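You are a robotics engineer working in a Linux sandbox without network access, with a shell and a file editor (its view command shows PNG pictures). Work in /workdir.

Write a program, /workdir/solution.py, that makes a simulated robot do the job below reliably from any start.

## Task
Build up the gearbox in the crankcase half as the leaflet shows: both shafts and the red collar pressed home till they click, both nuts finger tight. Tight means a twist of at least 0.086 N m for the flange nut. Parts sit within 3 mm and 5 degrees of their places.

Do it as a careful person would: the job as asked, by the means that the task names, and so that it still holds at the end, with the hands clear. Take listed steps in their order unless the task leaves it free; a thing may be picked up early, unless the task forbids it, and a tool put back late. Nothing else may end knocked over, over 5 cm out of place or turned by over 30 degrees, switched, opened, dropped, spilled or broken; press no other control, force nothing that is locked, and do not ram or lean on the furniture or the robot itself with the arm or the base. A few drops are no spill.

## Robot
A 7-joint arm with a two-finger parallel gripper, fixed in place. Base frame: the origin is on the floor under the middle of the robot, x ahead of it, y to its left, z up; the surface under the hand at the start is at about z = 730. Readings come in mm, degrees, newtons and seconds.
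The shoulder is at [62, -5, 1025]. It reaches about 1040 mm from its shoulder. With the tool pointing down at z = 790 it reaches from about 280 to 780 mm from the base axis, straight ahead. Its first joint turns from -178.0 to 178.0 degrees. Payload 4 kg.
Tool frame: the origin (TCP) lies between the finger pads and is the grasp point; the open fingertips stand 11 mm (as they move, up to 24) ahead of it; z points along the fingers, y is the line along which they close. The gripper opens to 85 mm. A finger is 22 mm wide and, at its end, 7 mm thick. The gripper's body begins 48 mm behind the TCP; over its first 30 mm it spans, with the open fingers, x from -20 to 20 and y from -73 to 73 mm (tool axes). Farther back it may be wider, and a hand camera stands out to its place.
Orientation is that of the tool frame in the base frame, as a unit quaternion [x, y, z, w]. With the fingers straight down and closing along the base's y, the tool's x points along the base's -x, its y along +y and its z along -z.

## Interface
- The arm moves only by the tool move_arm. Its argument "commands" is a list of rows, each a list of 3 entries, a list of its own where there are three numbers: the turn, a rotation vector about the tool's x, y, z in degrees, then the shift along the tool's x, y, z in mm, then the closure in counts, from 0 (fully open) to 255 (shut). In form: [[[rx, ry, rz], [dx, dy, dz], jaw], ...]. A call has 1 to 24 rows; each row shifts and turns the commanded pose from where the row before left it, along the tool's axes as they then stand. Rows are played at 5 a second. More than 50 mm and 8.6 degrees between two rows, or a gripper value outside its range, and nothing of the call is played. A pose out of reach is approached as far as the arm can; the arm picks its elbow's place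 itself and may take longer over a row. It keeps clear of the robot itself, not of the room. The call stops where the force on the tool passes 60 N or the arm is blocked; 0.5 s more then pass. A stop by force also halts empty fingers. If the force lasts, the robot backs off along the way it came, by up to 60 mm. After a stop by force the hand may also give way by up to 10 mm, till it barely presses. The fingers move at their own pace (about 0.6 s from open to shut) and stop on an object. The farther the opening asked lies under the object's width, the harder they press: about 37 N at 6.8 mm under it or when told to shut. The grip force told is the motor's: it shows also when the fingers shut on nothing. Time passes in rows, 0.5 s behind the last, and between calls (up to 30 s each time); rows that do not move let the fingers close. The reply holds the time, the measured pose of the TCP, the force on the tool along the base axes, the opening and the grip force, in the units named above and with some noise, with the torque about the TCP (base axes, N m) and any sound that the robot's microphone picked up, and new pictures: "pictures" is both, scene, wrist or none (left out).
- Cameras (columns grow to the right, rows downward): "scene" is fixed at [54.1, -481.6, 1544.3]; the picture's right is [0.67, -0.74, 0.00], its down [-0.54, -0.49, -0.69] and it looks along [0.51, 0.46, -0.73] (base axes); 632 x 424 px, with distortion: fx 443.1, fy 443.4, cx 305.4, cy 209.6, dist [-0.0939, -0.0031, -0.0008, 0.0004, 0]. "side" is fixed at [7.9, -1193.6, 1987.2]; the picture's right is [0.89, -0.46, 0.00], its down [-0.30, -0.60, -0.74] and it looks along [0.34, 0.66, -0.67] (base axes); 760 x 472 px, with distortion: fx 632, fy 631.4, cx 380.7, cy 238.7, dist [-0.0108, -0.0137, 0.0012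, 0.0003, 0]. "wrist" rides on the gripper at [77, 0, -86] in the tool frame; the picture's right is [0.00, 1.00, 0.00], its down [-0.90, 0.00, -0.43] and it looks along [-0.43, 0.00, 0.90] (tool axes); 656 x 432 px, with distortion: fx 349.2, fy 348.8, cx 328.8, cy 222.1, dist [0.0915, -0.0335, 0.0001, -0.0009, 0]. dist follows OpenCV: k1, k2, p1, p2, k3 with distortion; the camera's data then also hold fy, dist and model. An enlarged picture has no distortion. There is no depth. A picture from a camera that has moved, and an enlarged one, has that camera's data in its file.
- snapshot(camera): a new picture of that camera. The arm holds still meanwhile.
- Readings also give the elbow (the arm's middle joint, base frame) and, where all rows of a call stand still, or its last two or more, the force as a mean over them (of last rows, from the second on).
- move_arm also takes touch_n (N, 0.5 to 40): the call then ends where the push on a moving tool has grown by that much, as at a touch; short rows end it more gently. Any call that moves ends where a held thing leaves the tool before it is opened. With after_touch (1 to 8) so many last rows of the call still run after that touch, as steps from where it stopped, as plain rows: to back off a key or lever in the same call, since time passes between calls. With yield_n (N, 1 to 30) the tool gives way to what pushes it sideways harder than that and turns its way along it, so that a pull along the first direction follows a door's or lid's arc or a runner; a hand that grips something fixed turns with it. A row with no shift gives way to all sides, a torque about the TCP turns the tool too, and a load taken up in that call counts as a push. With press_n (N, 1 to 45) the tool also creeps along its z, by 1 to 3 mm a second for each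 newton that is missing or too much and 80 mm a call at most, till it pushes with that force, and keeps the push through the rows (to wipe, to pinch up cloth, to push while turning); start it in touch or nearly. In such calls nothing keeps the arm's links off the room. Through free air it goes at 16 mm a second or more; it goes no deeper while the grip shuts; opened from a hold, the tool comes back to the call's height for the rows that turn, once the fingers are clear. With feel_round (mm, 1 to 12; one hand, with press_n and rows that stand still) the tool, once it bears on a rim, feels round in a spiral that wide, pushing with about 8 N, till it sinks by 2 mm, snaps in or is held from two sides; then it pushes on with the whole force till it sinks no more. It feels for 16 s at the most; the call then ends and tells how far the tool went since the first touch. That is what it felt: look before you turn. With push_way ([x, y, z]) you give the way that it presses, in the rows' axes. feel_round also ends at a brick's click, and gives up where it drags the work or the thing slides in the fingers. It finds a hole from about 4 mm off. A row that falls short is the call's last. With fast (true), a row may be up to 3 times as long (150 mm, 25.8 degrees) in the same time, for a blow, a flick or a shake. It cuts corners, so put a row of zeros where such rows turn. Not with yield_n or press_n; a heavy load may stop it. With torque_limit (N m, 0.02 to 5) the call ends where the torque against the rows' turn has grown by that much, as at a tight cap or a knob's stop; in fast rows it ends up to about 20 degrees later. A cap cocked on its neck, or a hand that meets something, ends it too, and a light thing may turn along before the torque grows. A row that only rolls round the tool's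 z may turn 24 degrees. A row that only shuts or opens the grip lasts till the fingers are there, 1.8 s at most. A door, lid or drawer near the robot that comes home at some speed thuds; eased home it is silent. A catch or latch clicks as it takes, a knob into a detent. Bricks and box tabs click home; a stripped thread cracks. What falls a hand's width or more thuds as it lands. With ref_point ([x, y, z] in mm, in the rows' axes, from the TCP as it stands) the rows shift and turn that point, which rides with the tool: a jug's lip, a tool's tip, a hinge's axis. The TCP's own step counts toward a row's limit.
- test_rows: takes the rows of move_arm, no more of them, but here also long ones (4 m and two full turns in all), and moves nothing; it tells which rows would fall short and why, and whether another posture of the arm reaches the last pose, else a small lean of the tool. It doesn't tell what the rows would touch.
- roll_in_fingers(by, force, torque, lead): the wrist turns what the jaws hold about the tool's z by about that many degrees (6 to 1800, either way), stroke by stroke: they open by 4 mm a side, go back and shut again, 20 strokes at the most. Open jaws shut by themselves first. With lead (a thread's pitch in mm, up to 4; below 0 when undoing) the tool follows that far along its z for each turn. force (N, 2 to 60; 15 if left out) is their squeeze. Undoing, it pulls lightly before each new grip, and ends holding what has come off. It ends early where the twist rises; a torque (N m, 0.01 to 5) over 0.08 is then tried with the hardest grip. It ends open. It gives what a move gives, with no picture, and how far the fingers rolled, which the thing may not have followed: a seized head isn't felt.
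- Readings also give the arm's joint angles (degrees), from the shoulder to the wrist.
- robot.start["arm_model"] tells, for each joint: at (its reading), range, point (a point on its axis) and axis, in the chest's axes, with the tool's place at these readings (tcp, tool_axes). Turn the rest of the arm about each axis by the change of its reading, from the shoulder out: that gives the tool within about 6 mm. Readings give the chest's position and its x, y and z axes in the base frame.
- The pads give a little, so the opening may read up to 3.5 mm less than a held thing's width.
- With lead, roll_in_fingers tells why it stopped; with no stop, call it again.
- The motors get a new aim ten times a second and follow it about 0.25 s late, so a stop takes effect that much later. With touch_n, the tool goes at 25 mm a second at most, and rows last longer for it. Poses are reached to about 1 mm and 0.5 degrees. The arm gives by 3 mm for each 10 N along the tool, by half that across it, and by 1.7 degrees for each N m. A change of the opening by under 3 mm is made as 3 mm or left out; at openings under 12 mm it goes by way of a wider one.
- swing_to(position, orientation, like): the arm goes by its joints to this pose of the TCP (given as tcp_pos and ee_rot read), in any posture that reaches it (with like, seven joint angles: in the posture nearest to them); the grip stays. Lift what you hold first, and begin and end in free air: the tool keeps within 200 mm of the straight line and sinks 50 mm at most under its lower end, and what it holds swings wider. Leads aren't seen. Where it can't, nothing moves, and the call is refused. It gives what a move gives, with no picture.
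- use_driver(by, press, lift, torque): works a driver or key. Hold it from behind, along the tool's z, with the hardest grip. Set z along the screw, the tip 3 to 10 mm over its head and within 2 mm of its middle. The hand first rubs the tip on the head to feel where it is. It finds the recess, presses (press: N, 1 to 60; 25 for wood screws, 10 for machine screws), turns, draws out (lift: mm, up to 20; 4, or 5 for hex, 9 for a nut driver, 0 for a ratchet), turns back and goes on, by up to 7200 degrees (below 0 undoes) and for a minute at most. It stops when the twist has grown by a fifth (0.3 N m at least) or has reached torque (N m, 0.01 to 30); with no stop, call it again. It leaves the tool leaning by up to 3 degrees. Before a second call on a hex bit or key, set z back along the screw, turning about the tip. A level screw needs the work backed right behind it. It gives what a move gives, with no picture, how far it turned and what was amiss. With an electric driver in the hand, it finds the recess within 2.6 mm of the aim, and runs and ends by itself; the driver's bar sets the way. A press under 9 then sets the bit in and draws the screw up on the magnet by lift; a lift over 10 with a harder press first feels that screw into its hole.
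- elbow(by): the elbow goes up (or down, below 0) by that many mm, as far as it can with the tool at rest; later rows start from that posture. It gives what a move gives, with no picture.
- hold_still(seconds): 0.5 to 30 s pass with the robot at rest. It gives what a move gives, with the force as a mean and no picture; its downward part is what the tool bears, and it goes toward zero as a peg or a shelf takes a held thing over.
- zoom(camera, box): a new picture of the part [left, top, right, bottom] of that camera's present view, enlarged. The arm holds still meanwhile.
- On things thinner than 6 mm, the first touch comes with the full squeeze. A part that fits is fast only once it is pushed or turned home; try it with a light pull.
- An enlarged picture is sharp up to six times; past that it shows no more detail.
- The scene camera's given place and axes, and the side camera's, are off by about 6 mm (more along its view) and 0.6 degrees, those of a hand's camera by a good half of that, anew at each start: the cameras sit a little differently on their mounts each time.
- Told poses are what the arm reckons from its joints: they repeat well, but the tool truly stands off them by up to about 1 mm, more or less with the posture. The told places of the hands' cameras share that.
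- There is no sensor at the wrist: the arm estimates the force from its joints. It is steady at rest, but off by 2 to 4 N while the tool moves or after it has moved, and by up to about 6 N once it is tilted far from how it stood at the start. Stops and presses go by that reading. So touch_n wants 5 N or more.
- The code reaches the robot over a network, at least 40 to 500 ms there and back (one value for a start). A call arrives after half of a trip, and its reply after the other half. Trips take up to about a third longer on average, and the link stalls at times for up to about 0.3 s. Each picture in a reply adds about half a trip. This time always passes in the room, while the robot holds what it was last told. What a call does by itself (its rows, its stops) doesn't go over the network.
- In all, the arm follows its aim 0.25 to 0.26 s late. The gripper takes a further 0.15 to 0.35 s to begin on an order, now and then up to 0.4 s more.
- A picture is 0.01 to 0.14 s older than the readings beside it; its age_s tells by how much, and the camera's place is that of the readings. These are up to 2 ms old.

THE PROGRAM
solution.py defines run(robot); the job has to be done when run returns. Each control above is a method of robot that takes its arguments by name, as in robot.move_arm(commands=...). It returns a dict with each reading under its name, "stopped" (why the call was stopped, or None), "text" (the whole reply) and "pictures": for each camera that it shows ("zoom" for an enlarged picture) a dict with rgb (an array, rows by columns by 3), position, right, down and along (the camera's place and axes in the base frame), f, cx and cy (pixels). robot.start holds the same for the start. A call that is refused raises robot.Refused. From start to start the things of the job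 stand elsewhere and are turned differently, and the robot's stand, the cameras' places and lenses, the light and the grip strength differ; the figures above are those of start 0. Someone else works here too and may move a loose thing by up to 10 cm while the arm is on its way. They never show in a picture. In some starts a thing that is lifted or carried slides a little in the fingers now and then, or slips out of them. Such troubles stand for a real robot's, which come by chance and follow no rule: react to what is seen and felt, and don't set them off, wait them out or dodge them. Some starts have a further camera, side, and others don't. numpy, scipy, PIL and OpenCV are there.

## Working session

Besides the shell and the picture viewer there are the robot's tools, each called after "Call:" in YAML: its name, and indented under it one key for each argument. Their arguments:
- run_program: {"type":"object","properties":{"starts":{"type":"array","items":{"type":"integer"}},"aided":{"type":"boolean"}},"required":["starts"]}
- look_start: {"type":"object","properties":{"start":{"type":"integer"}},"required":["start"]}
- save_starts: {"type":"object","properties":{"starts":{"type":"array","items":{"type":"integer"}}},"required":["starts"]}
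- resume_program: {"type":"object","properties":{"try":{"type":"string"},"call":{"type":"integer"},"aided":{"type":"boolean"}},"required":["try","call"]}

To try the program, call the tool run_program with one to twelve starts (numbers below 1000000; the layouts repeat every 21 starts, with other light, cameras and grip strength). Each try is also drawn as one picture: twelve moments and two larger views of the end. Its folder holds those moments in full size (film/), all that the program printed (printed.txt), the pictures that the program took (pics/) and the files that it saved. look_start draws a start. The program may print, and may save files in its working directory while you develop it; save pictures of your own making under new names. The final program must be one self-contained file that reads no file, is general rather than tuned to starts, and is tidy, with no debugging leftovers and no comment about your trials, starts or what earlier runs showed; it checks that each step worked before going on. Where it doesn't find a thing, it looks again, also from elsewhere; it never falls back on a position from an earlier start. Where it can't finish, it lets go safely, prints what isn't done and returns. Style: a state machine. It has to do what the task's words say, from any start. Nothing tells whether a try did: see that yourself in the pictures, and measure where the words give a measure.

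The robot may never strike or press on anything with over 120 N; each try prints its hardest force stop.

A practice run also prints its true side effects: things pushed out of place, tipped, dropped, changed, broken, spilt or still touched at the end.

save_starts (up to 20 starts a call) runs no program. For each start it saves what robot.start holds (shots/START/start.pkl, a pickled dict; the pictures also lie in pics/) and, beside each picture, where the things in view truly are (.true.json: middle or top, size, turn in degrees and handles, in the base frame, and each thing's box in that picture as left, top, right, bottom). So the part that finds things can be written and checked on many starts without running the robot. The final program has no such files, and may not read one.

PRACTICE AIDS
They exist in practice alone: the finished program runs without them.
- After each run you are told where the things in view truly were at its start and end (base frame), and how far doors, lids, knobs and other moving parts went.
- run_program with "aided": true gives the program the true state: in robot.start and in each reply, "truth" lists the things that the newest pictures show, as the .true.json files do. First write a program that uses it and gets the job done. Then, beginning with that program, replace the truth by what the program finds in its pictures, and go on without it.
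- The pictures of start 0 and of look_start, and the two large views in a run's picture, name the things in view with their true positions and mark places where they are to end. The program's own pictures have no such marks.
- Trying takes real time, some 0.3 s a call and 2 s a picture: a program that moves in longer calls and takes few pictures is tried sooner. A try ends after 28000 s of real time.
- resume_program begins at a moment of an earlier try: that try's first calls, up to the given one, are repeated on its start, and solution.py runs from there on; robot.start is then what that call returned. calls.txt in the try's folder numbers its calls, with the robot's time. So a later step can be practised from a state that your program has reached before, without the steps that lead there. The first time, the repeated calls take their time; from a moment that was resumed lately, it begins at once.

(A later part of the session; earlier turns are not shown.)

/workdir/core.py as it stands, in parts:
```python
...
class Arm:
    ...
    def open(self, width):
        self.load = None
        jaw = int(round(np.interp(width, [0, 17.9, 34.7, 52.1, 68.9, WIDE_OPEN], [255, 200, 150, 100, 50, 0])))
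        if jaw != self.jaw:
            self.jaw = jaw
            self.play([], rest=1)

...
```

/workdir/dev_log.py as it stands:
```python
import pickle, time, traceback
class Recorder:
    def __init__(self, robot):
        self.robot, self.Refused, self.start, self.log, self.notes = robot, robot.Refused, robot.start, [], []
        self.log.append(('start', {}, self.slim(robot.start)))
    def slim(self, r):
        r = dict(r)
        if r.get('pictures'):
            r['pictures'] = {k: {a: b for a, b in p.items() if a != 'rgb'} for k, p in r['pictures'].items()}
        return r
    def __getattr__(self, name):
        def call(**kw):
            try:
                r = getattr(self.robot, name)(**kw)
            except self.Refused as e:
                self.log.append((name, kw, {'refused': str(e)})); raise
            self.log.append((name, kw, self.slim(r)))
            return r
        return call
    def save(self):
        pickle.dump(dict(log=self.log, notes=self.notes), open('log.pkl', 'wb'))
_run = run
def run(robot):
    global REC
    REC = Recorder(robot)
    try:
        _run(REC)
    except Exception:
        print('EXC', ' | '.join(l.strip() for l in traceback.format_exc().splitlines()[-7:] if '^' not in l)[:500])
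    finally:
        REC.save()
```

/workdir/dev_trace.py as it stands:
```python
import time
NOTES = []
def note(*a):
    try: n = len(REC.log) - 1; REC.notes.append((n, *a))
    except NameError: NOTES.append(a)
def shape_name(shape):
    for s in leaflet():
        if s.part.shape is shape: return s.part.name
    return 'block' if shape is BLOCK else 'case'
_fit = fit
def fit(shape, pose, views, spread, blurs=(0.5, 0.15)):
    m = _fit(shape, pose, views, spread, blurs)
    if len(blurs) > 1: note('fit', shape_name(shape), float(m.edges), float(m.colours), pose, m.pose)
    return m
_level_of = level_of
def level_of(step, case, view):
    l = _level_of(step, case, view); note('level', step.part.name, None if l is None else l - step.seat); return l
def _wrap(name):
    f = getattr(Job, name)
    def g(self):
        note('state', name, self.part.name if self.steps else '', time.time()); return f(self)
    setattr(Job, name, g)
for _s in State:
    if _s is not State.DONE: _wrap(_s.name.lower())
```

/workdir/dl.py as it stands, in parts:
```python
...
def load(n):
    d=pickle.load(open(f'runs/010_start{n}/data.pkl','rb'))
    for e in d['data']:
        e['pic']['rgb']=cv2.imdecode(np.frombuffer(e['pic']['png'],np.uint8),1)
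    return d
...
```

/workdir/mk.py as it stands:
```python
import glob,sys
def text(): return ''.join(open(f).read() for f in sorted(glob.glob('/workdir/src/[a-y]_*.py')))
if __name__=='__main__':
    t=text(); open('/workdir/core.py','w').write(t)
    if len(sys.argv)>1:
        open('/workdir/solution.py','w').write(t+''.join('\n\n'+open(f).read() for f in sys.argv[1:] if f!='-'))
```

```bash
cd /workdir && cat src/f_bench.py src/g_plan.py src/h_find.py
```

```text
# ---------------------------------------------------------------- the table

CELL = 2.0
CORNER = np.array([100.0, -800.0])
CELLS = (500, 800)
MARGINS = {10: 0.0, 6: 0.7, 2: 2.5}     # room to the sides of the hand, and what making do with it costs


def cells_of(points):
    index = np.rint((points[..., :2] - CORNER) / CELL).astype(int)
    return np.clip(index[..., 0], 0, CELLS[0] - 1), np.clip(index[..., 1], 0, CELLS[1] - 1)


def widened(image, by):
    size = 2 * int(by / CELL) + 1
    return cv2.dilate(image.astype(np.float32), cv2.getStructuringElement(cv2.MORPH_ELLIPSE, (size, size)))


def inwards(mask):
    """How far each cell lies inside a mask."""
    return CELL * cv2.distanceTransform(mask.astype(np.uint8), cv2.DIST_L2, 5)


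def heights_of(things):
    """The height map of shapes at their poses."""
    heights = np.zeros(CELLS, np.float32)
    for shape, pose in things:
        points = carry(pose, shape.body)
        np.maximum.at(heights, cells_of(points), points[:, 2] - TABLE)
    return ndimage.grey_closing(heights, 2)


def table_shade_in(views):
    """The colour that most of the table's middle has."""
    places = at_height(square_grid(230, 6) + [560, 50], TABLE)
    found = np.vstack([shades(sample(view.rgb, *view.project(places))[0])[view.shows(places)] for view in views])
    shade = np.median(found, axis=0)
    for _ in range(3):
        distances = np.linalg.norm(found[:, :2] - shade[:2], axis=1)
        shade = np.median(found[distances <= max(0.06, np.quantile(distances, 0.2))], axis=0)
    return shade


class Bench:
    """Tells which cells of the table are taken. What has not been seen counts as taken."""

    def __init__(self):
        self.places = at_height(np.indices(CELLS).reshape(2, -1).T * CELL + CORNER, TABLE)
        self.taken = np.ones(CELLS, bool)

    def update(self, views):
        free, seen = np.zeros((2, *CELLS))
        for view in views:
            shown = view.shows(self.places).reshape(CELLS)
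            u, v = (values.reshape(CELLS) for values in view.project(self.places))
            free += shown & (sample(view.match("table"), u, v) > 0.5)
            seen += shown
        blobs, _ = ndimage.label(np.where(seen > 0, free < 0.45 * seen, self.taken))
        self.taken = (blobs > 0) & (np.bincount(blobs.ravel())[blobs] > 10)

    def clear(self, shape, pose):
        self.taken &= widened(heights_of([(shape, pose)]) > 0, 5) == 0

    def occupied(self, deepest, step):
        """The places on a grid that lie on a thing, and no deeper than given inside its outline."""
        near = (widened(self.taken, 8) > 0) & (inwards(self.taken) < deepest)
        grid = np.zeros(CELLS, bool)
        grid[::int(step / CELL), ::int(step / CELL)] = True
        places = self.places[(near & grid).ravel()]
        return places[(places[:, 0] > 240) & (np.linalg.norm(places - SHOULDER, axis=1) < 1060)]

    def free_spot(self, radius, near):
        """A place within easy reach with free table round it."""
        room = np.minimum(inwards(~self.taken).ravel(), radius + 50)
        reach = np.linalg.norm((self.places - SHOULDER)[:, :2], axis=1)
        return self.places[np.argmax(room - abs(reach - np.clip(reach, 380, 620))
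                                     - 0.02 * np.linalg.norm(self.places - near, axis=1))]


class Relief:
    """How high things stand: known ones by their shapes, small ones as low, broad ones as rising inwards."""

    def __init__(self, taken, things):
        known = heights_of(things)
        unknown = taken & (widened(known > 0, 10) == 0)
        broad = widened(inwards(unknown) > 34, 34) > 0
        heights = np.where(known > 0, known, 13 * taken + np.minimum(2 * inwards(broad), 47))
        self.levels = {margin: widened(heights, margin) + TABLE + 1.5 for margin in MARGINS}

    def rises(self, poses, points):
        """For each margin, how far the points have to rise from each pose to be clear."""
        points = carry(poses, points)
        cells = cells_of(points)
        return {margin: np.maximum((level[cells] - points[..., 2]).max(axis=1), 0)
                for margin, level in self.levels.items()}


# ---------------------------------------------------------------- grasps

PLAY = 9.0      # how much wider than a part the fingers open


def upside_down(shape, pose):
    return pose @ pose_of(2 * shape.centre, turn(x=180))


def raised(poses, rises):
    poses = poses.copy()
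    poses[:, 2, 3] += rises
    return poses


def effort(hands):
    """What it costs to have the hand at each pose: little in the middle of the arm's range, endless beyond."""
    strains = strain(hands)
    return np.where((strains < 1) & (hands[:, 2, 2] < -0.45), 3 * ramp(strains, 0.8, 1) + strains / 4, np.inf)


@lru_cache
def grasps_on(part):
    """Hand poses in a part's frame, with the pads' lowest corner at the foot of its hold, and their costs."""
    spins, rolls = ((0, 180), (-5, -2.5, 0, 2.5, 5)) if part is BRIDGE else (range(0, 360, 15), (0,))
    tip = fingertip(part.width)
    hands, costs = [], []
    for spin, roll, pitch in product(spins, rolls, (0, 7, 14, 21, 28, 36, 45, 55, -10, -20, -32, -45, -58)):
        axes = turn(z=spin) @ turn(x=roll) @ hand_axes(0, pitch)
        corner = np.array([-np.sign(pitch) * PAD, 0, tip])
        for share in (0, 0.4, 0.7) if pitch else (0,):
            place = -axes @ (corner * [share, 1, 1])
            hands.append(pose_of([*place[:2], part.hold[0] - (axes @ corner)[2]], axes))
            costs.append((pitch / 25) ** 2 + (roll / 4) ** 2 + 0.5 * (pitch < 0))
    return np.array(hands), np.array(costs)


def contact(part, in_hands):
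    """Along what length both pads bear on the part at each of its poses in the hand."""
    low, high = part.hold
    x, _, z = np.moveaxis(carry(in_hands, np.outer(np.linspace(low, high, 30), UP)), -1, 0)
    depth = fingertip(part.width) - z - part.width / 2 * abs(in_hands[:, 1, 2:3])
    return (high - low) * np.mean(ramp(abs(x), PAD, PAD - 4) * ramp(depth, 0, 0.5) * (depth < 36), axis=1)


def plan_grasps(part, pose, relief):
    """Pairs of a hand pose and the part's pose that hold it firmly and clear all else, the best first."""
    points = hand_points(round(part.width + PLAY)) + UP * (fingertip(part.width) - fingertip(part.width + PLAY))
    full = min(part.hold[1] - part.hold[0] - 2, 22)
    found = []
    for way in (pose, upside_down(part.shape, pose)):
        hands, costs = grasps_on(part)
        hands = way @ hands
        costs = costs + effort(hands) + (np.degrees(np.arccos(np.clip(-hands[:, 2, 2], -1, 1))) / 30) ** 2
        usable = np.isfinite(costs) & (abs(hands[:, 2, 1]) < 0.4)
        for margin, rises in relief.rises(hands[usable], points).items():
            clear = raised(hands[usable], rises)
            lengths = contact(part, np.linalg.inv(clear) @ way)
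            totals = costs[usable] + MARGINS[margin] + 6 * ramp(lengths, full, 0)
            found += [(total, hand, way if part.reversible else pose)
                      for total, hand, length in zip(totals, clear, lengths) if length > 0.35 * full]
    return [entry[1:] for entry in sorted(found, key=lambda entry: entry[0])]


def squared_up(part, in_hand):
    """A part's pose in the hand once the pads have shut on it."""
    axes = in_hand[:3, :3]
    across = axes[1] * [part is not BRIDGE, 1, 0]
    axes = turn_between(axes @ across, [0, 1, 0]) @ axes
    if part is not BRIDGE:
        axes = axes @ turn(z=heading(across) - 90)
    middle = UP * np.mean(part.hold)
    return pose_of(carry(in_hand, middle)[0] * [1, 0, 1] - axes @ middle, axes)


def plan_release(part, in_hand, targets, relief, slack, focus):
    """Of the poses that the part may end in, the one that suits the hand best, and how far above it to let go.

    The camera should face the focus. Gives None if the hand has no room within the slack over any of them.
    """
    hands = targets @ np.linalg.inv(in_hand)
    eyes, sights = carry(hands, np.array([77.0, 0, -86]))[:, 0], hands[:, :3, :3] @ turn(y=-SIGHT_ANGLE)[:, 2]
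    costs = effort(hands) + effort(raised(hands, 60)) + np.linalg.norm((eyes + 180 * sights - focus)[:, :2], axis=1) / 80
    options = [(cost + MARGINS[margin] + rise / 10, index, rise)
               for margin, rises in relief.rises(hands, hand_points(round(part.width + PLAY))).items()
               for index, (cost, rise) in enumerate(zip(costs, rises)) if np.isfinite(cost) and rise <= slack]
    if not options:
        return None
    _, index, rise = min(options)
    return targets[index], rise


# ---------------------------------------------------------------- finding things

def spun(step, end=360):
    return np.array([pose_of(axes=turn(z=spin)) for spin in range(0, end, step)])


def views_of(shape, pose, views, most=2):
    """The views that show a thing from most nearly above."""
    middle = carry(pose, shape.centre)
    showing = [view for view in views if view.shows(middle)[0]]
    return sorted(showing, key=lambda view: angle_between(view.eye - middle[0], UP))[:most]


def slack_on_table(pose, shift, spin):
    """The spread, along a thing's own axes, of sliding and spinning on the table."""
    upright = abs(pose[2, :3]) > 0.7
    return [*(shift * ~upright), *(spin * upright)]


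def ranked(shape, poses, views, spin=5):
    """Fits a shape roughly at each pose; the best match first."""
    matches = [fit(shape, pose, seen, slack_on_table(pose, 2, spin), (1,))
               for pose in poses if (seen := views_of(shape, pose, views))]
    return sorted(matches, key=lambda match: -match.score)


def shown(places, views):
    return places[np.any([view.shows(places) for view in views], axis=0)]


def sightings(part, views, bench, anyhow):
    """Where the views may show a part: as it is laid out, or also on its side."""
    shape = part.shape
    places = shown(bench.occupied(shape.radius + 4, 4 if part is BRIDGE else 2), views)
    if part in SHAFTS:
        blocks = ranked(BLOCK, search(BLOCK, spun(12, 180), shown(bench.occupied(34, 4), views), views, 2), views)
        poses = [block.pose @ socket for block in blocks for socket in SOCKETS]
    else:
        poses = search(shape, spun(12) if part is BRIDGE else spun(360), places, views, 4)
    if anyhow and shape.height > 0.7 * shape.radius:
        lying = pose_of(UP * (shape.radius if part not in SHAFTS else shape.radius - 1), turn(y=90))
        poses += search(shape, spun(10, 180 if part.reversible else 360) @ lying, places, views, 4)
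    return [match for match in ranked(shape, poses, views) if match.colours > 0.3]


def identified(part, pose, view):
    """The part's exact pose if a close-up shows it there, and not one that looks like it."""
    def closely(shape, pose):
        return fit(shape, pose, [view], slack_on_table(pose, 2, 20 if shape is NUT.shape else 2), (1, 0.4, 0.15))

    match = closely(part.shape, pose)
    if part is BRIDGE:
        match = max(match, closely(part.shape, match.pose @ spun(180)[1]), key=lambda match: match.score)
    rivals = [rival for group in LOOKALIKES if part in group for rival in group if rival is not part]
    if match.edges > 0.8 and match.colours > 0.5 and all(closely(rival.shape, pose).score < match.score for rival in rivals):
        return match.pose
    return None


def level_of(step, case, view):
    """The height at which a view shows a step's part on its pin, or None."""
    levels = step.seat + np.arange(-4, 16, 0.25)
    shape = step.part.shape
    poses = case @ np.array([step.pose(level) for level in levels])
    aspect = view.aspect(shape, case @ step.pose(step.seat + 3))
    edges = view.edge_score(aspect, poses, 0.35 * view.pixels_per_mm(poses[0, :3, 3]))
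    colours = view.colour_score(aspect, poses)
    best = np.argmax(edges + colours)
    return levels[best] if edges[best] > 0.6 and colours[best] > 0.35 else None


def calibration(shape, views, poses, mount_error):
    """The camera's mount error and the shape's one pose on the table, from its pose as each view has it."""
    told = [view.pose @ np.linalg.inv(mount_error) for view in views]
    points = [view.aspect(shape, pose, 60).edges[:, :3] for view, pose in zip(views, poses)]

    def unpacked(x):
        return pose_of(x[:3], turn(*x[3:6])), pose_of([*x[6:8], TABLE], turn(z=x[8]))

    def misfit(x):
        error, true = unpacked(x)
        misses = [0.02 * x[:3], 0.2 * x[3:6]]
        for view, pose, camera, some in zip(views, poses, told, points):
            seen, meant = carry(np.linalg.inv(view.pose) @ pose, some), carry(np.linalg.inv(camera @ error) @ true, some)
            misses.append((meant[:, :2] * seen[:, 2:] / meant[:, 2:] - seen[:, :2]).ravel())
        return np.concatenate(misses)

    result = least_squares(misfit, [0] * 6 + [*poses[0][:2, 3], heading(poses[0][:3, 0])], loss="soft_l1", f_scale=0.3)
    return *unpacked(result.x), np.sqrt(np.mean(result.fun ** 2))
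```

```bash
cd /workdir && cat src/i_job.py
```

```text
# ---------------------------------------------------------------- the job

SURVEYS = ([(450, 160), (450, -190), (620, -190), (620, 160), (790, 160), (790, -190)],
           [(410, -210), (410, 250), (550, 250), (550, -210), (690, -210), (690, 250), (830, 250), (830, -150)])
CALIBRATION_LOOKS = (330, 90, 0), (230, 90, -8), (230, 0, 22), (230, -90, -8), (330, -90, 0)
NUT_TORQUE = 0.18       # N m
MOST_VISITS = 6         # of one state within one step


class State(Enum):
    START = auto()
    SURVEY = auto()
    FIND_CASE = auto()
    CALIBRATE = auto()
    FIND = auto()
    PICK = auto()
    RAKE = auto()
    CARRY = auto()
    THREAD = auto()
    SET_DOWN = auto()
    CHECK = auto()
    PRESS = auto()
    TIGHTEN = auto()
    NEXT = auto()
    UNBLOCK = auto()
    FINISH = auto()
    DONE = auto()


class Job:
    """Each state is a method of the same name, which gives the next state."""

    def __init__(self, robot):
        self.robot = robot
        self.arm = Arm(robot)
        self.bench = Bench()
        self.steps = leaflet()      # those still to do
        self.built = CASE           # the case with what is in it
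        self.case = None            # its pose
        self.pictures = []          # of the last survey
        self.views = []
        self.begin_step()

    def begin_step(self):
        self.visits = Counter()
        self.found = None           # the part's pose where it lies
        self.hint = None            # a place to look for it first
        self.around = []            # tall things near it
        self.in_hand = None         # its pose in the tool frame
        self.let_go = False         # it has left the fingers, and may be on its pin
        self.level = None           # the height at which it sits on its pin
        self.driven = False         # it has been pressed or screwed home

    @property
    def step(self):
        return self.steps[0]

    @property
    def part(self):
        return self.step.part

    def run(self):
        state = State.START
        while state is not State.DONE:
            self.visits[state] += 1
            if self.visits[state] > MOST_VISITS:
                state = State.FINISH
            try:
                state = getattr(self, state.name.lower())()
            except Slipped:
                print(f"The {self.part.name} slipped from the fingers.")
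                self.let_go, self.hint = True, None
                state = State.CHECK
            except (Blocked, self.robot.Refused):
                state = State.UNBLOCK

    def resume(self):
        if self.case is None:
            return State.SURVEY
        if self.arm.load is not None:
            return State.CARRY
        return State.CHECK if self.let_go else State.FIND

    # ------------------------------------------------------------ looking

    def start(self):
        self.arm.unwind()
        return State.SURVEY

    def survey(self):
        arm = self.arm
        if arm.load is None:
            arm.open(WIDE_OPEN)
        self.pictures, views = [], []
        for x, y in SURVEYS[1 - self.visits[State.SURVEY] % 2]:
            place = np.array([x, y, TABLE])
            arm.look(place, 430, -azimuth(place), SIGHT_ANGLE)
            for box in HALVES:
                self.pictures.append(arm.picture(box))
                views.append(arm.past_the_fingers(self.pictures[-1]))
        arm.table_shade = table_shade_in(views)
        for view in views:
            view.table_shade = arm.table_shade
        self.bench.update(views)
        self.views = views
        return State.FIND_CASE

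    def find_case(self):
        if self.case is not None and ranked(self.built, [self.case], self.views, 1)[0].edges > 0.7:
            return self.resume()
        places = self.bench.occupied(120, 4)
        places = places[np.linalg.norm(places - [600, 0, TABLE], axis=1) < 330]
        matches = ranked(self.built, search(self.built, spun(10), places, self.views, 3), self.views)
        self.case = matches[0].pose if matches else None
        return State.CALIBRATE if matches else State.SURVEY

    def calibrate(self):
        """Looks at the case from several sides to learn how the camera sits, and which way round the case is."""
        arm, middle = self.arm, self.case[:3, 3] + 26 * UP
        rough, self.case = self.case, None
        poses, pictures, views = [], [], []
        for look in CALIBRATION_LOOKS:
            arm.look(middle, *look)
            poses.append(arm.pose)
            pictures.append(arm.close_up(middle, 55))
            views.append(arm.past_the_fingers(pictures[-1]))
        first = [fit(self.built, rough, [view], [4, 4, 0, 0, 0, 2], (2, 1)).pose for view in views]
        matches = max(([fit(self.built, pose @ way, [view], [0.6, 0.6, 3, 0.4, 0.4, 0.5]) for pose, view in zip(first, views)]
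                       for way in spun(180)), key=lambda matches: sum(match.score for match in matches))
        if min(match.edges for match in matches) < 0.6:
            return State.SURVEY
        error, case, misfit = calibration(self.built, views, [match.pose for match in matches], arm.mount_error)
        if misfit > 1:
            return State.SURVEY
        shift = arm.frame_shift
        arm.align_frames(poses, pictures)
        arm.mount_error, self.case = error, shifted(case, arm.frame_shift - shift)
        self.views = [arm.view(picture) for picture in self.pictures]
        self.bench.update(self.views)
        return self.resume()

    def sight_case(self):
        """Measures the case anew from where the hand is. Tells whether it is still there."""
        view = self.arm.past_the_fingers(self.arm.picture(OVERVIEW))
        match = fit(self.built, self.case, [view], [1.5, 1.5, 0, 0, 0, 0.8], (1, 0.3))
        if match.edges > 0.65:
            self.case = match.pose
        return match.edges > 0.65

    def find(self):
        anyhow = self.visits[State.FIND] > 1
        places = [match.pose[:3, 3] for match in sightings(self.part, self.views, self.bench, anyhow)[:3]]
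        for place in places if self.hint is None else [self.hint, *places]:
            self.found = self.inspect(place, anyhow)
            if self.found is not None:
                self.hint = self.found[:3, 3]
                return State.PICK
        self.hint = None
        return State.SURVEY

    def inspect(self, place, anyhow):
        """Looks at the table round a place. Gives the part's pose if it is there."""
        arm, part = self.arm, self.part
        arm.open(WIDE_OPEN)
        arm.look(place, 350)
        overview = arm.view(arm.picture(OVERVIEW))
        before = self.bench.taken
        self.bench.update([overview])
        for match in sightings(part, [overview], self.bench, anyhow)[:2]:
            middle = carry(match.pose, part.shape.centre)[0]
            reach = np.hypot(part.shape.radius, part.shape.height / 2)
            pose = identified(part, match.pose, arm.view(arm.close_up(middle, reach + 8)))
            if pose is not None:
                self.around = self.tall_things(overview, pose)
                self.bench.taken = before
                overview.hide(part.shape.body, pose)
                self.bench.update([overview])
                return pose
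        return None

    def tall_things(self, view, but):
        """The block and the shafts and tubes that stand about in a view, except the one at a pose."""
        blocks = ranked(BLOCK, search(BLOCK, spun(12, 180), shown(self.bench.occupied(34, 4), [view]), [view], 1), [view])
        things = [(BLOCK, block.pose) for block in blocks if block.colours > 0.6]
        if self.part is DARK_SHAFT:
            things += [(BRIGHT_SHAFT.shape, pose @ socket) for _, pose in things for socket in SOCKETS]
        if any(step.part is TUBE for step in self.steps):
            things += [(TUBE.shape, match.pose) for match in sightings(TUBE, [view], self.bench, False) if match.score > 1.5]
        return [(shape, pose) for shape, pose in things
                if shape is BLOCK or np.linalg.norm(pose[:3, 3] - but[:3, 3]) > self.part.shape.radius]

    # ------------------------------------------------------------ fetching

    def relief(self, things=()):
        return Relief(self.bench.taken, [(self.built, self.case), *things])

    def plan_seat(self, in_hand, relief):
        step = self.step
        targets = self.case @ step.pose(step.seat) @ spun(360 if self.part is BRIDGE else 15)
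        slack = max(step.mouth - step.seat - 1.5 * self.part.shape.height, step.travel + 2)
        return plan_release(self.part, in_hand, targets, relief, slack, self.case[:3, 3])

    def plan_set_down(self, in_hand, relief, rest):
        shape = self.part.shape
        spot = self.bench.free_spot(max(shape.radius, shape.height / 2), self.arm.pose[:3, 3])
        targets = pose_of(spot, turn(z=azimuth(spot) + 90)) @ spun(180 if self.part is BRIDGE else 30) @ rest
        return plan_release(self.part, in_hand, targets, relief, 2, spot)

    def pick(self):
        arm, part = self.arm, self.part
        taken = self.bench.taken.copy()
        self.bench.clear(part.shape, self.found)
        relief = self.relief(self.around)
        cleared, self.bench.taken = self.bench.taken, taken
        grasps = plan_grasps(part, self.found, relief)
        if not grasps:
            return State.RAKE
        hand, pose = next((grasp for grasp in grasps[:60]
                           if self.plan_seat(squared_up(part, np.linalg.inv(grasp[0]) @ grasp[1]), relief)), grasps[0])
        arm.open(part.width + PLAY)
        arm.travel(hand)
        top = carry(pose, part.shape.body)[:, 2].max()
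        arm.approach(hand, top + 4 - carry(hand, hand_points(round(arm.width)))[:, 2].min(), 1)
        arm.line(hand, 3, touch_n=9)
        if arm.off(hand) > 3:
            return State.FIND
        arm.shut()
        if not part.width - 6 < arm.width < part.width + 4:
            arm.open(part.width + PLAY)
            return State.FIND
        self.bench.taken = cleared
        self.hold(squared_up(part, np.linalg.inv(arm.pose) @ pose))
        return State.CARRY

    def hold(self, in_hand):
        self.in_hand = in_hand
        self.arm.load, self.arm.held_width = carry(in_hand, thinned(self.part.shape.body, 600)), self.arm.width

    def rake(self):
        return State.FINISH

    def carry(self):
        """Brings the part over its place, and measures both in the same view."""
        arm, shape = self.arm, self.part.shape
        plan = self.plan_seat(self.in_hand, self.relief())
        if plan is None:
            return State.SET_DOWN
        arm.travel(plan[0] @ np.linalg.inv(self.in_hand))
        if not self.sight_case() and self.visits[State.CARRY] == 1:
            return State.SURVEY
        pose = arm.pose @ self.in_hand
        view = arm.view(arm.close_up(carry(pose, shape.centre)[0], 0.6 * max(shape.radius, shape.height / 2) + 18))
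        spin = 20 if self.part is NUT else 1.5
        match = fit(shape, pose, [view], [2.5, 1, 2.5, 0, 3, spin], (1, 0.4, 0.15))
        if match.edges < 0.7 or match.colours < 0.4:
            return State.SET_DOWN
        self.hold(np.linalg.inv(arm.pose) @ match.pose)
        return State.THREAD

    def set_down(self):
        arm = self.arm
        plan = self.plan_set_down(self.in_hand, self.relief(), np.eye(4))
        if plan is None:
            raise Blocked
        hand = plan[0] @ np.linalg.inv(self.in_hand)
        arm.travel(hand)
        arm.line(shifted(hand, 20 * UP), 10, touch_n=9)
        arm.line(shifted(hand, -3 * UP), 2, touch_n=6)
        arm.open(self.part.width + PLAY)
        self.hint = plan[0][:3, 3]
        return State.FIND

    # ------------------------------------------------------------ fitting

    def thread(self):
        arm, step = self.arm, self.step
        plan = self.plan_seat(self.in_hand, self.relief())
        if plan is None:
            return State.SET_DOWN
        target, rise = plan
        # Keep the spin that the hand has now, unless the part has only one.
        if self.part is not BRIDGE:
            now = (arm.pose @ self.in_hand)[:3, :3]
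            target = pose_of(target[:3, 3], turn_between(now[:, 2], UP) @ now)

        def hand_at(height):
            return shifted(target, UP * (height - step.seat)) @ np.linalg.inv(self.in_hand)

        def height():
            return (arm.pose @ self.in_hand)[2, 3] - TABLE

        arm.clicked = False
        arm.approach(hand_at(step.mouth), 4, 0.35)
        low = step.seat + max(rise, step.travel)
        for _ in range(3):
            if height() < step.mouth - 4 or not arm.line(hand_at(step.mouth - 5), 1.5, touch_n=6):
                arm.line(hand_at(low if rise > 2 else low - 2), 2.5, touch_n=6)
            if height() < low + 2.2:
                break
            arm.push(8, rows=3, feel_round=3)
            if height() < low + 2.2:
                break
        if height() > max(low + 2.2, min(step.seat + 12, step.mouth - 3.5)):
            return State.CARRY
        self.driven = arm.clicked
        self.let_go = True
        arm.open(self.part.width + PLAY)
        return State.CHECK

    def bearing_to_case(self, place, angle):
        """The bearing nearest to zero at which the hand at a place makes an angle with the case."""
        return wrapped(heading(self.case[:3, 0]) + angle - azimuth(place), 180)

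    def check(self):
        arm, step = self.arm, self.step
        shape = self.part.shape
        middle = carry(self.case @ step.pose(step.seat + 4), UP * 0.7 * shape.height)[0]
        arm.rise()
        arm.open(WIDE_OPEN)
        arm.look(middle, 200, self.bearing_to_case(middle, 90), -15)
        if not self.sight_case() and self.visits[State.CHECK] == 1:
            return State.SURVEY
        self.level = level_of(step, self.case, arm.view(arm.close_up(middle, min(shape.radius, 40) + shape.height / 4 + 12)))
        if self.level is None:
            self.let_go = False
            return State.SURVEY
        if self.level < step.seat + 2 and (self.driven or not step.travel):
            return State.NEXT
        return State.TIGHTEN if self.part is NUT else State.PRESS

    def fingertips_at(self, height, width, bearing):
        """The upright hand pose with the fingertips at a height on the step's axis."""
        place = (self.case @ self.step.pose(height + fingertip(width)))[:3, 3]
        return pose_of(place, hand_axes(azimuth(place) + bearing))

    def press(self):
        """Presses on the part's top, astride its pin, till it clicks or has sunk to its seat."""
        arm, step, part = self.arm, self.step, self.part
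        width = part.bore + 1.3 if part.bore else 0
        hand = self.fingertips_at(self.level + part.shape.height, width, self.bearing_to_case(self.case[:3, 3], 0))
        arm.open(width)
        arm.travel(hand)
        arm.clicked = False
        arm.approach(hand, 5, 0.35)
        arm.line(shifted(hand, UP * (step.seat - self.level - 4)), 1.5, touch_n=6)
        for force in (15, 25, 35, 45) if step.travel else (12,):
            arm.push(force)
            if arm.clicked:
                break
        self.driven = arm.clicked or self.visits[State.PRESS] > 1
        return State.CHECK

    def tighten(self):
        arm = self.arm
        hand = self.fingertips_at(self.level + NUT.hold[0], NUT.width, 0)
        arm.open(NUT.width + PLAY)
        arm.travel(hand)
        arm.approach(hand, 12, 0.35)
        arm.line(hand, 2, touch_n=8)
        if arm.off(hand) > 2:
            return State.CHECK
        arm.settle(hand, 0.5)
        for _ in range(5):
            reply = arm.read(self.robot.roll_in_fingers(by=1800, force=15, torque=NUT_TORQUE, lead=1.25))
            if reply["stopped"] or arm.pose[2, 3] < hand[2, 3] - (self.level - self.step.seat) - 2:
                break
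        self.driven = "torque asked for" in str(reply["stopped"])
        return State.CHECK

    def next(self):
        step = self.steps.pop(0)
        self.built = self.built.joined(step.part.shape, step.x, step.seat)
        self.begin_step()
        return State.FIND if self.steps else State.FINISH

    # ------------------------------------------------------------ trouble and the end

    def unblock(self):
        self.arm.unwind()
        return self.resume()

    def finish(self):
        arm = self.arm
        try:
            if arm.load is not None:
                self.set_down()
            arm.unwind()
        except (Slipped, Blocked, self.robot.Refused):
            print("The arm could not draw back as planned.")
        if self.steps:
            print("Not done:", ", ".join(step.part.name for step in self.steps))
        return State.DONE


def run(robot):
    Job(robot).run()
```

```bash
cd /workdir && cat rl.py replay.py && python3 mk.py dev_trace.py dev_log.py && python3 -c "import solution" && ls runs | tail -5
```

```text
"""dev: read logs of runs"""
from core import *
from dl import mont,und
import pickle,glob,json,time,sys
np.set_printoptions(suppress=True,linewidth=200,precision=2)
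NAMES={'red ringed bright gear':'rb','red ringed dark gear':'rd'}
def getlog(run):
    d=pickle.load(open(f'runs/{run}/log.pkl','rb'))
    files=sorted(glob.glob(f'runs/{run}/pics/*_zoom.png')); z=[e for e in d['log'] if e[0]=='zoom' and 'refused' not in e[2]]
    for e,f in zip(z,files[len(files)-len(z):]): e[2]['pictures']['zoom']['file']=f
    return d
def zoom(e):
    p=dict(e[2]['pictures']['zoom']); p['rgb']=np.ascontiguousarray(cv2.imread(p['file'])[...,::-1]); return p
def rgb(run,i,cam='zoom'):
    return np.ascontiguousarray(cv2.imread(f'runs/{run}/pics/{i:03d}_{cam}.png')[...,::-1])
def pic(run,i,cam='zoom',log=None):
    p=dict(log[i][2]['pictures'][cam]) if log else json.load(open(f'runs/{run}/pics/{i:03d}_{cam}.json'))
    p['rgb']=rgb(run,i,cam); return p
def plain(p,shade=None):
    return View(p['rgb'],np.array([[p['f'],0,p['cx']],[0,p['f'],p['cy']],[0,0,1]]),told_camera(p),shade)
def tcp(r): return pose_of(r['tcp_pos'],Rotation.from_quat(r['ee_rot']).as_matrix())
def draw(v,shape,pose,k=1,im=None,col=(0,255,255)):
    im=cv2.resize(v.rgb,None,fx=k,fy=k,interpolation=cv2.INTER_CUBIC) if im is None else im; s=v.aspect(shape,pose,1500)
    for u,w in zip(*v.project(s.edges[:,:3],pose)): cv2.circle(im,(int((u+.5)*k*4-2),int((w+.5)*k*4-2)),3,col,-1,cv2.LINE_AA,2)
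    return im
"""dev: run the current code against a recorded log, as long as the kinds of calls agree"""
from rl import *
class End(BaseException): pass
class Replay:
    class Refused(Exception): pass
    def __init__(self,run,upto=10**9):
        self.L=getlog(run)['log']; self.i=0; self.upto=upto; self.start=dict(self.L[0][2]); self.start['pictures']={'wrist':dict(self.start['pictures']['wrist'],rgb=np.zeros((432,656,3),np.uint8))}
    def __getattr__(self,name):
        def call(**kw):
            self.i+=1
            if self.i>=min(len(self.L),self.upto) or self.L[self.i][0]!=name: raise End(f'{self.i} {name}')
            e=self.L[self.i]
            if 'refused' in e[2]: raise self.Refused(e[2]['refused'])
            return dict(e[2],pictures={'zoom':zoom(e)}) if name=='zoom' else e[2]
        return call
011_start7
011_start8
012_start0
012_start19
012_start7
```

Call:
run_program:
  starts: [0,3]

```text
start 0: the program ran to its end; ended at 243 s after 170 calls; force stops 0; side effects: none; picture: runs/013_start0/film.png
truly, at the start (base frame, mm): crankcase half middle [620.0, 0.0, 787.0], turned -90.0 degrees; red ringed bright gear middle [574.0, -148.0, 736.0], turned 20.0 degrees; red ringed dark gear middle [476.0, 64.0, 736.0], turned -113.0 degrees; yellow ringed bright gear middle [580.0, 262.0, 736.0], turned 174.0 degrees; yellow ringed dark gear middle [611.0, -270.0, 736.0], turned -172.0 degrees; green ringed bright gear middle [661.0, -169.0, 736.0], turned -49.0 degrees; green ringed dark gear middle [461.0, -79.0, 736.0], turned -156.0 degrees; blue ringed bright gear middle [836.0, 261.0, 736.0], turned -37.0 degrees; blue ringed dark gear middle [469.0, -369.0, 736.0], turned 51.0 degrees; small bronze spacer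 middle [345.0, -211.0, 735.0], turned -144.0 degrees; large bronze spacer middle [626.0, 350.0, 735.0], turned 157.0 degrees; distance tube middle [563.0, 205.0, 757.0], turned -36.0 degrees; distance tube middle [539.0, -351.0, 757.0], turned -66.0 degrees; bearing bridge middle [786.0, 103.0, 735.0], turned -89.0 degrees; black oil seal middle [372.0, -107.0, 734.0], turned 80.0 degrees; front sprocket middle [796.0, -303.0, 735.0], turned 4.0 degrees
truly, at the end (base frame, mm): crankcase half middle [620.0, 0.0, 787.0], turned -90.0 degrees; red ringed bright gear middle [574.0, -148.0, 736.0], turned 20.0 degrees; red ringed dark gear middle [476.0, 64.0, 736.0], turned -113.0 degrees; yellow ringed bright gear middle [580.0, 262.0, 736.0], turned 174.0 degrees; yellow ringed dark gear middle [611.0, -270.0, 736.0], turned -172.0 degrees; green ringed bright gear middle [661.0, -169.0, 736.0], turned -49.0 degrees; green ringed dark gear middle [461.0, -79.0, 736.0], turned -156.0 degrees; blue ringed bright gear middle [836.0, 261.0, 736.0], turned -37.0 degrees; blue ringed dark gear middle [469.0, -369.0, 736.0], turned 51.0 degrees; small bronze spacer middle [345.0, -211.0, 735.0], turned -144.0 degrees; large bronze spacer middle [626.0, 350.0, 735.0], turned 157.0 degrees; distance tube middle [563.0, 205.0, 757.0], turned -36.0 degrees; distance tube middle [539.0, -351.0, 757.0], turned -66.0 degrees; bearing bridge middle [786.0, 103.0, 735.0], turned -89.0 degrees; black oil seal middle [372.0, -107.0, 734.0], turned 80.0 degrees; front sprocket middle [796.0, -303.0, 735.0], turned 4.0 degrees
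Not done: dark shaft, bright shaft, red ringed bright gear, red ringed dark gear, yellow ringed bright gear, yellow ringed dark gear, green ringed bright gear, green ringed dark gear, blue ringed bright gear, blue ringed dark gear, distance tube, distance tube, small spacer, large spacer, bearing bridge, oil seal, flange nut, flange nut, front sprocket, red collar

start 3: the program ran to its end; ended at 248 s after 170 calls; force stops 0; side effects: none; picture: runs/013_start3/film.png
truly, at the start (base frame, mm): crankcase half middle [619.0, 13.0, 787.0], turned -90.0 degrees; red ringed bright gear middle [458.0, 16.0, 736.0], turned 71.0 degrees; red ringed dark gear middle [597.0, 415.0, 736.0], turned 116.0 degrees; yellow ringed bright gear middle [485.0, 140.0, 736.0], turned -95.0 degrees; yellow ringed dark gear middle [475.0, -91.0, 736.0], turned -59.0 degrees; green ringed bright gear middle [577.0, -251.0, 736.0], turned -158.0 degrees; green ringed dark gear middle [735.0, 68.0, 736.0], turned 25.0 degrees; blue ringed bright gear middle [553.0, 253.0, 736.0], turned 20.0 degrees; blue ringed dark gear middle [653.0, -290.0, 736.0], turned 130.0 degrees; small bronze spacer middle [700.0, -230.0, 735.0], turned 102.0 degrees; large bronze spacer middle [792.0, 289.0, 735.0], turned 176.0 degrees; distance tube middle [783.0, 336.0, 757.0], turned 65.0 degrees; distance tube middle [658.0, -229.0, 757.0], turned 115.0 degrees; bearing bridge middle [773.0, -82.0, 735.0], turned 69.0 degrees; black oil seal middle [505.0, -269.0, 734.0], turned 169.0 degrees; front sprocket middle [823.0, 66.0, 735.0], turned -86.0 degrees
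truly, at the end (base frame, mm): crankcase half middle [619.0, 13.0, 787.0], turned -90.0 degrees; red ringed bright gear middle [458.0, 16.0, 736.0], turned 71.0 degrees; red ringed dark gear middle [597.0, 415.0, 736.0], turned 116.0 degrees; yellow ringed bright gear middle [485.0, 140.0, 736.0], turned -95.0 degrees; yellow ringed dark gear middle [475.0, -91.0, 736.0], turned -59.0 degrees; green ringed bright gear middle [577.0, -251.0, 736.0], turned -158.0 degrees; green ringed dark gear middle [735.0, 68.0, 736.0], turned 25.0 degrees; blue ringed bright gear middle [553.0, 253.0, 736.0], turned 20.0 degrees; blue ringed dark gear middle [653.0, -290.0, 736.0], turned 130.0 degrees; small bronze spacer middle [700.0, -230.0, 735.0], turned 102.0 degrees; large bronze spacer middle [792.0, 289.0, 735.0], turned 176.0 degrees; distance tube middle [783.0, 336.0, 757.0], turned 65.0 degrees; distance tube middle [658.0, -229.0, 757.0], turned 115.0 degrees; bearing bridge middle [773.0, -82.0, 735.0], turned 69.0 degrees; black oil seal middle [505.0, -269.0, 734.0], turned 169.0 degrees; front sprocket middle [823.0, 66.0, 735.0], turned -86.0 degrees
Not done: dark shaft, bright shaft, red ringed bright gear, red ringed dark gear, yellow ringed bright gear, yellow ringed dark gear, green ringed bright gear, green ringed dark gear, blue ringed bright gear, blue ringed dark gear, distance tube, distance tube, small spacer, large spacer, bearing bridge, oil seal, flange nut, flange nut, front sprocket, red collar
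```

```bash
cd /workdir && cat > sm.py <<'EOF'
"""dev: summarise a run:  sm.py RUN [from] [to] [-v]"""
import pickle,sys,numpy as np
from scipy.spatial.transform import Rotation
np.set_printoptions(suppress=True,linewidth=200,precision=1)
a=[x for x in sys.argv[1:] if not x.startswith('-')]; V='-v' in sys.argv; F='-f' in sys.argv
d=pickle.load(open(f'runs/{a[0]}/log.pkl','rb')); L=d['log']; lo=int(a[1]) if len(a)>1 else 0; hi=int(a[2]) if len(a)>2 else 10**9
notes={}
for n in d['notes']: notes.setdefault(n[0],[]).append(n[1:])
line=''; part=None; t=0
def fl():
    global line
    if line: print(line)
    line=''
for i,(name,kw,r) in enumerate(L):
    t=r.get('time_s',t)
    if not lo<=i<=hi: continue
    if V:
        fl()
        if name=='zoom': print(i,'zoom',kw['box'])
        elif 'refused' in r: print(i,name,'REFUSED',r['refused'][:150])
        else:
            o={k:v for k,v in kw.items() if k not in('commands','push_way','orientation','like','position')}
            print(i,name[:4],len(kw.get('commands',[])),o or '','t%.0f'%t,np.array(r['tcp_pos']),'F',np.array(r['force']),'w%.1f'%r['gripper_width'],str(r.get('stopped') or '')[:70],r.get('heard') or '','OOR' if 'out of reach' in r.get('text','') else '')
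    elif name!='zoom':
        if 'refused' in r: line+=f' [{i} REFUSED]'
        else:
            if r.get('heard'): line+=f" <{r['heard']}>"
            if r.get('stopped') and 'touch' not in str(r['stopped']): line+=f" [{i} {str(r['stopped'])[:32]}]"
    for n in notes.get(i,[]):
        if n[0]=='state':
            if n[2]!=part or n[1] in('find',) and len(line)>150 or V: fl(); part=n[2]; line=f'{part} t{t:.0f}:'
            line+=f' {n[1].upper()}@{i}'
        elif n[0]=='fit':
            if F or V: line+=f' ({n[1][:14]} {n[2]:.2f} {n[3]:.2f} d{np.linalg.norm(n[4][:3,3]-n[5][:3,3]):.1f})'
        elif n[0]=='level': line+=f' level={n[2]}'
        else: line+=' '+' '.join(f'{x:.2f}' if isinstance(x,float) else str(x) for x in n)
fl()
EOF
python3 sm.py 013_start0 -f; python3 sm.py 013_start3 -f; ls runs/013_start0/pics | wc -l
```

```text
dark shaft t0: START@0 SURVEY@1 FIND_CASE@19 CALIBRATE@19 UNBLOCK@25 SURVEY@26 FIND_CASE@50 CALIBRATE@50 UNBLOCK@56 SURVEY@57 FIND_CASE@75 CALIBRATE@75 UNBLOCK@81 SURVEY@82 FIND_CASE@106 CALIBRATE@106 UNBLOCK@112 SURVEY@113 FIND_CASE@131 CALIBRATE@131 UNBLOCK@137 SURVEY@138 FIND_CASE@162 CALIBRATE@162 UNBLOCK@168 FINISH@169
dark shaft t0: START@0 SURVEY@1 FIND_CASE@19 CALIBRATE@19 UNBLOCK@25 SURVEY@26 FIND_CASE@50 CALIBRATE@50 UNBLOCK@56 SURVEY@57 FIND_CASE@75 CALIBRATE@75 UNBLOCK@81 SURVEY@82 FIND_CASE@106 CALIBRATE@106 UNBLOCK@112 SURVEY@113 FIND_CASE@131 CALIBRATE@131 UNBLOCK@137 SURVEY@138 FIND_CASE@162 CALIBRATE@162 UNBLOCK@168 FINISH@169
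198
```

```bash
cd /workdir && python3 sm.py 013_start0 0 27 -v; python3 - <<'EOF'
import pickle
d=pickle.load(open('/workdir/runs/013_start0/log.pkl','rb'))
for i in (24,25): print(d['log'][i][2]['text']); print(d['log'][i][1])
EOF
```

```text
0 star 0  t0 [ 398.1  234.6 1109.4] F [0. 0. 0.] w85.1   
dark shaft t0: START@0
1 swin 0  t8 [ 436.   137.3 1040.3] F [-0.1  1.5  1.3] w85.1   
dark shaft t8: SURVEY@1
2 move 5  t10 [ 392.6  159.3 1059.6] F [ 0.7 -0.8  1.2] w85.1   
3 zoom [0, 0, 405, 270]
4 zoom [251, 0, 656, 270]
5 move 12  t13 [ 393.  -190.3 1061.6] F [ 0.5  1.  -0.1] w85.1   
6 zoom [0, 0, 405, 270]
7 zoom [251, 0, 656, 270]
8 move 7  t15 [ 563.1 -190.7 1060.7] F [0.3 1.3 0.8] w85.1   
9 zoom [0, 0, 405, 270]
10 zoom [251, 0, 656, 270]
11 move 12  t18 [ 563.7  159.2 1062.4] F [1.5 0.2 0.8] w85.1   
12 zoom [0, 0, 405, 270]
13 zoom [251, 0, 656, 270]
14 move 7  t21 [ 733.1  159.7 1060.2] F [0.2 1.3 0.4] w85.1   
15 zoom [0, 0, 405, 270]
16 zoom [251, 0, 656, 270]
17 move 11  t24 [ 721.9 -187.9 1059.9] F [ 1.2 -0.5 -0.3] w85.1   
18 zoom [0, 0, 405, 270]
19 zoom [251, 0, 656, 270]
dark shaft t24: FIND_CASE@19
dark shaft t24: CALIBRATE@19
20 move 14  t30 [620.4 -10.2 992.8] F [0.5 0.7 1.7] w85.1   
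21 zoom [235, 75, 421, 198]
22 move 5  t32 [619.3 -11.3 897.5] F [ 0.2  0.  -0.3] w85.1   
23 zoom [197, 46, 463, 224]
24 move 18  t35 [529.3  -3.9 912.1] F [ 2.3  1.  -0.5] w85.1   OOR
25 move 8  t36 [528.4  -3.7 911. ] F [1.5 0.4 1.1] w85.1   OOR
dark shaft t36: UNBLOCK@25
26 swin 0  t42 [ 460.5   -3.2 1040. ] F [-0.7  0.8  0.2] w85.1   
dark shaft t42: SURVEY@26
27 move 9  t45 [ 352.  -209.9 1061.1] F [ 1.9 -0.2  0.4] w85.1   
time_s: 35.0
tcp_pos: [529.3, -3.9, 912.1]
ee_rot: [0.866, 0.256, 0.403, 0.148]
force: [2.3, 1.0, -0.5]
ft_torque: [-0.14, 0.34, -0.03]
gripper_width: 85.1
grip_force: 0.0
joint angles: [5.3, 22.3, 3.7, 144.9, -5.6, -37.9, 36.4]
elbow: [220.0, 9.9, 1414.0]
out of reach, approached as far as the arm can: row 11 (row 11: joint 4 at its end (1 is at the shoulder); short by 8.0 mm and 7.0 degrees)
joints allow a turn about the tool's z of: [300.0, -140.0]
chest position: [-0.0, -0.2, 1024.7]
chest axes: [[1.0, 0.0, 0.0], [0.0, 1.0, 0.0], [0.0, 0.0, 1.0]]
{'commands': [[[-4.972543239734709, 0.6592514947107285, 5.969629425162567], [0.626714376826868, -8.908443345731058, -1.227636555964595], 0], [[-4.883754634512635, 1.1444140124913298, 5.9696722548596926], [-0.29806243785064224, -8.785802526187979, -1.992080191712807], 0], [[-4.747750563321059, 1.6184828994402773, 5.969763228222002], [-1.1729557365183192, -8.505194136889035, -2.7424312404337226], 0], [[-4.56586269810987, 2.076857735842695, 5.969897822867104], [-2.0125361119645584, -7.7523709865246735, -4.593593061232787], 0], [[-4.339872892075394, 2.5150952459177405, 5.9700691291739885], [-2.586615539183383, -6.635562108153969, -6.516807414025854], 0], [[-4.071994509297902, 2.928953823419103, 5.9702679172719755], [-3.0401488246891244, -6.136296021991977, -6.431792733440217], 0], [[-3.7648492533251154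, 3.314435755057877, 5.97048272665937], [-3.4874403854295286, -5.71843153448769, -6.2562965698015], 0], [[-3.4214397999340225, 3.6678266689974017, 5.970699977701011], [-3.9661466770744243, -5.370723816101955, -6.039077790995939], 0], [[-3.0451185918568107, 3.985731780419343, 5.970904104070753], [-4.500237495116805, -5.063872454785784, -5.828969642821469], 0], [[-2.639553198528389, 4.265108557168239, 5.9710777050287005], [-5.094395283687764, -4.757135495443735, -5.671068320775374], 0], [[-2.208688681105297, 4.503295484457216, 5.971201716255013], [-5.731407233566047, -4.406665925156405, -5.603215665799679], 0], [[-1.7567074315709261, 4.698036667173069, 5.971255597806135], [-3.532647847661586, -2.264317565167651, -7.967781894687608], 0], [[-1.2879869743730838, 4.847502070000793, 5.97121753761242], [-3.0645947800384166, -1.645158795030736, -8.308032057508285], 0], [[-0.8070562296979875, 4.950303257935772, 5.971064668803946], [-2.5023883612575912, -1.1456779763195206, -8.575368777213063], 0], [[-0.31855073937868517, 5.005504561342213, 5.970773299032105], [-1.8573053995222204, -0.7761862350661328, -8.777780018789352], 0], [[0.17283264998448236, 5.012629649200919, 5.970319149849171], [-1.1558413624570603, -0.5496629718048334, -8.91367334405838], 0], [[0, 0, 0], [0, 0, 0], 0], [[0, 0, 0], [0, 0, 0], 0]]}
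time_s: 35.9
tcp_pos: [528.4, -3.7, 911.0]
ee_rot: [0.866, 0.254, 0.404, 0.148]
force: [1.5, 0.4, 1.1]
ft_torque: [-0.05, 0.4, 0.0]
gripper_width: 85.1
grip_force: 0.0
joint angles: [-4.0, 23.1, -8.5, 144.9, -12.5, -39.5, 44.0]
elbow: [222.9, -16.9, 1412.0]
out of reach, approached as far as the arm can: row 1 (row 1: joint 4 at its end (1 is at the shoulder); short by 8.0 mm and 7.0 degrees)
joints allow a turn about the tool's z of: [300.0, -130.0]
chest position: [-0.0, -0.2, 1024.7]
chest axes: [[1.0, 0.0, 0.0], [0.0, 1.0, 0.0], [0.0, 0.0, 1.0]]
{'commands': [[[-2.1034996479505286, 4.414910876415708, 5.8339373329873885], [-4.079099317043964, -3.019346465734471, -7.194502084641766], 0], [[-1.6711738925308577, 4.595987559177474, 5.833764083158796], [-3.7911273123387033, -2.330683409524419, -7.596233773771643], 0], [[-1.2236368504803292, 4.734811833235883, 5.833491800793965], [-3.381872123128002, -1.7215952456633077, -7.943415701697778], 0], [[-0.7650111493037559, 4.830148815748413, 5.833101506083768], [-2.8686703578377744, -1.2127534977744365, -8.23348247514314], 0], [[-0.2995126170719777, 4.881165444295323, 5.832573589381062], [-2.2722957517259506, -0.8212688136987384, -8.464284068431688], 0], [[0.16858889367406285, 4.887436219935856, 5.831888003694422], [-1.6162506242491341, -0.5601315419870162, -8.634101663653267], 0], [[0, 0, 0], [0, 0, 0], 0], [[0, 0, 0], [0, 0, 0], 0]]}
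```

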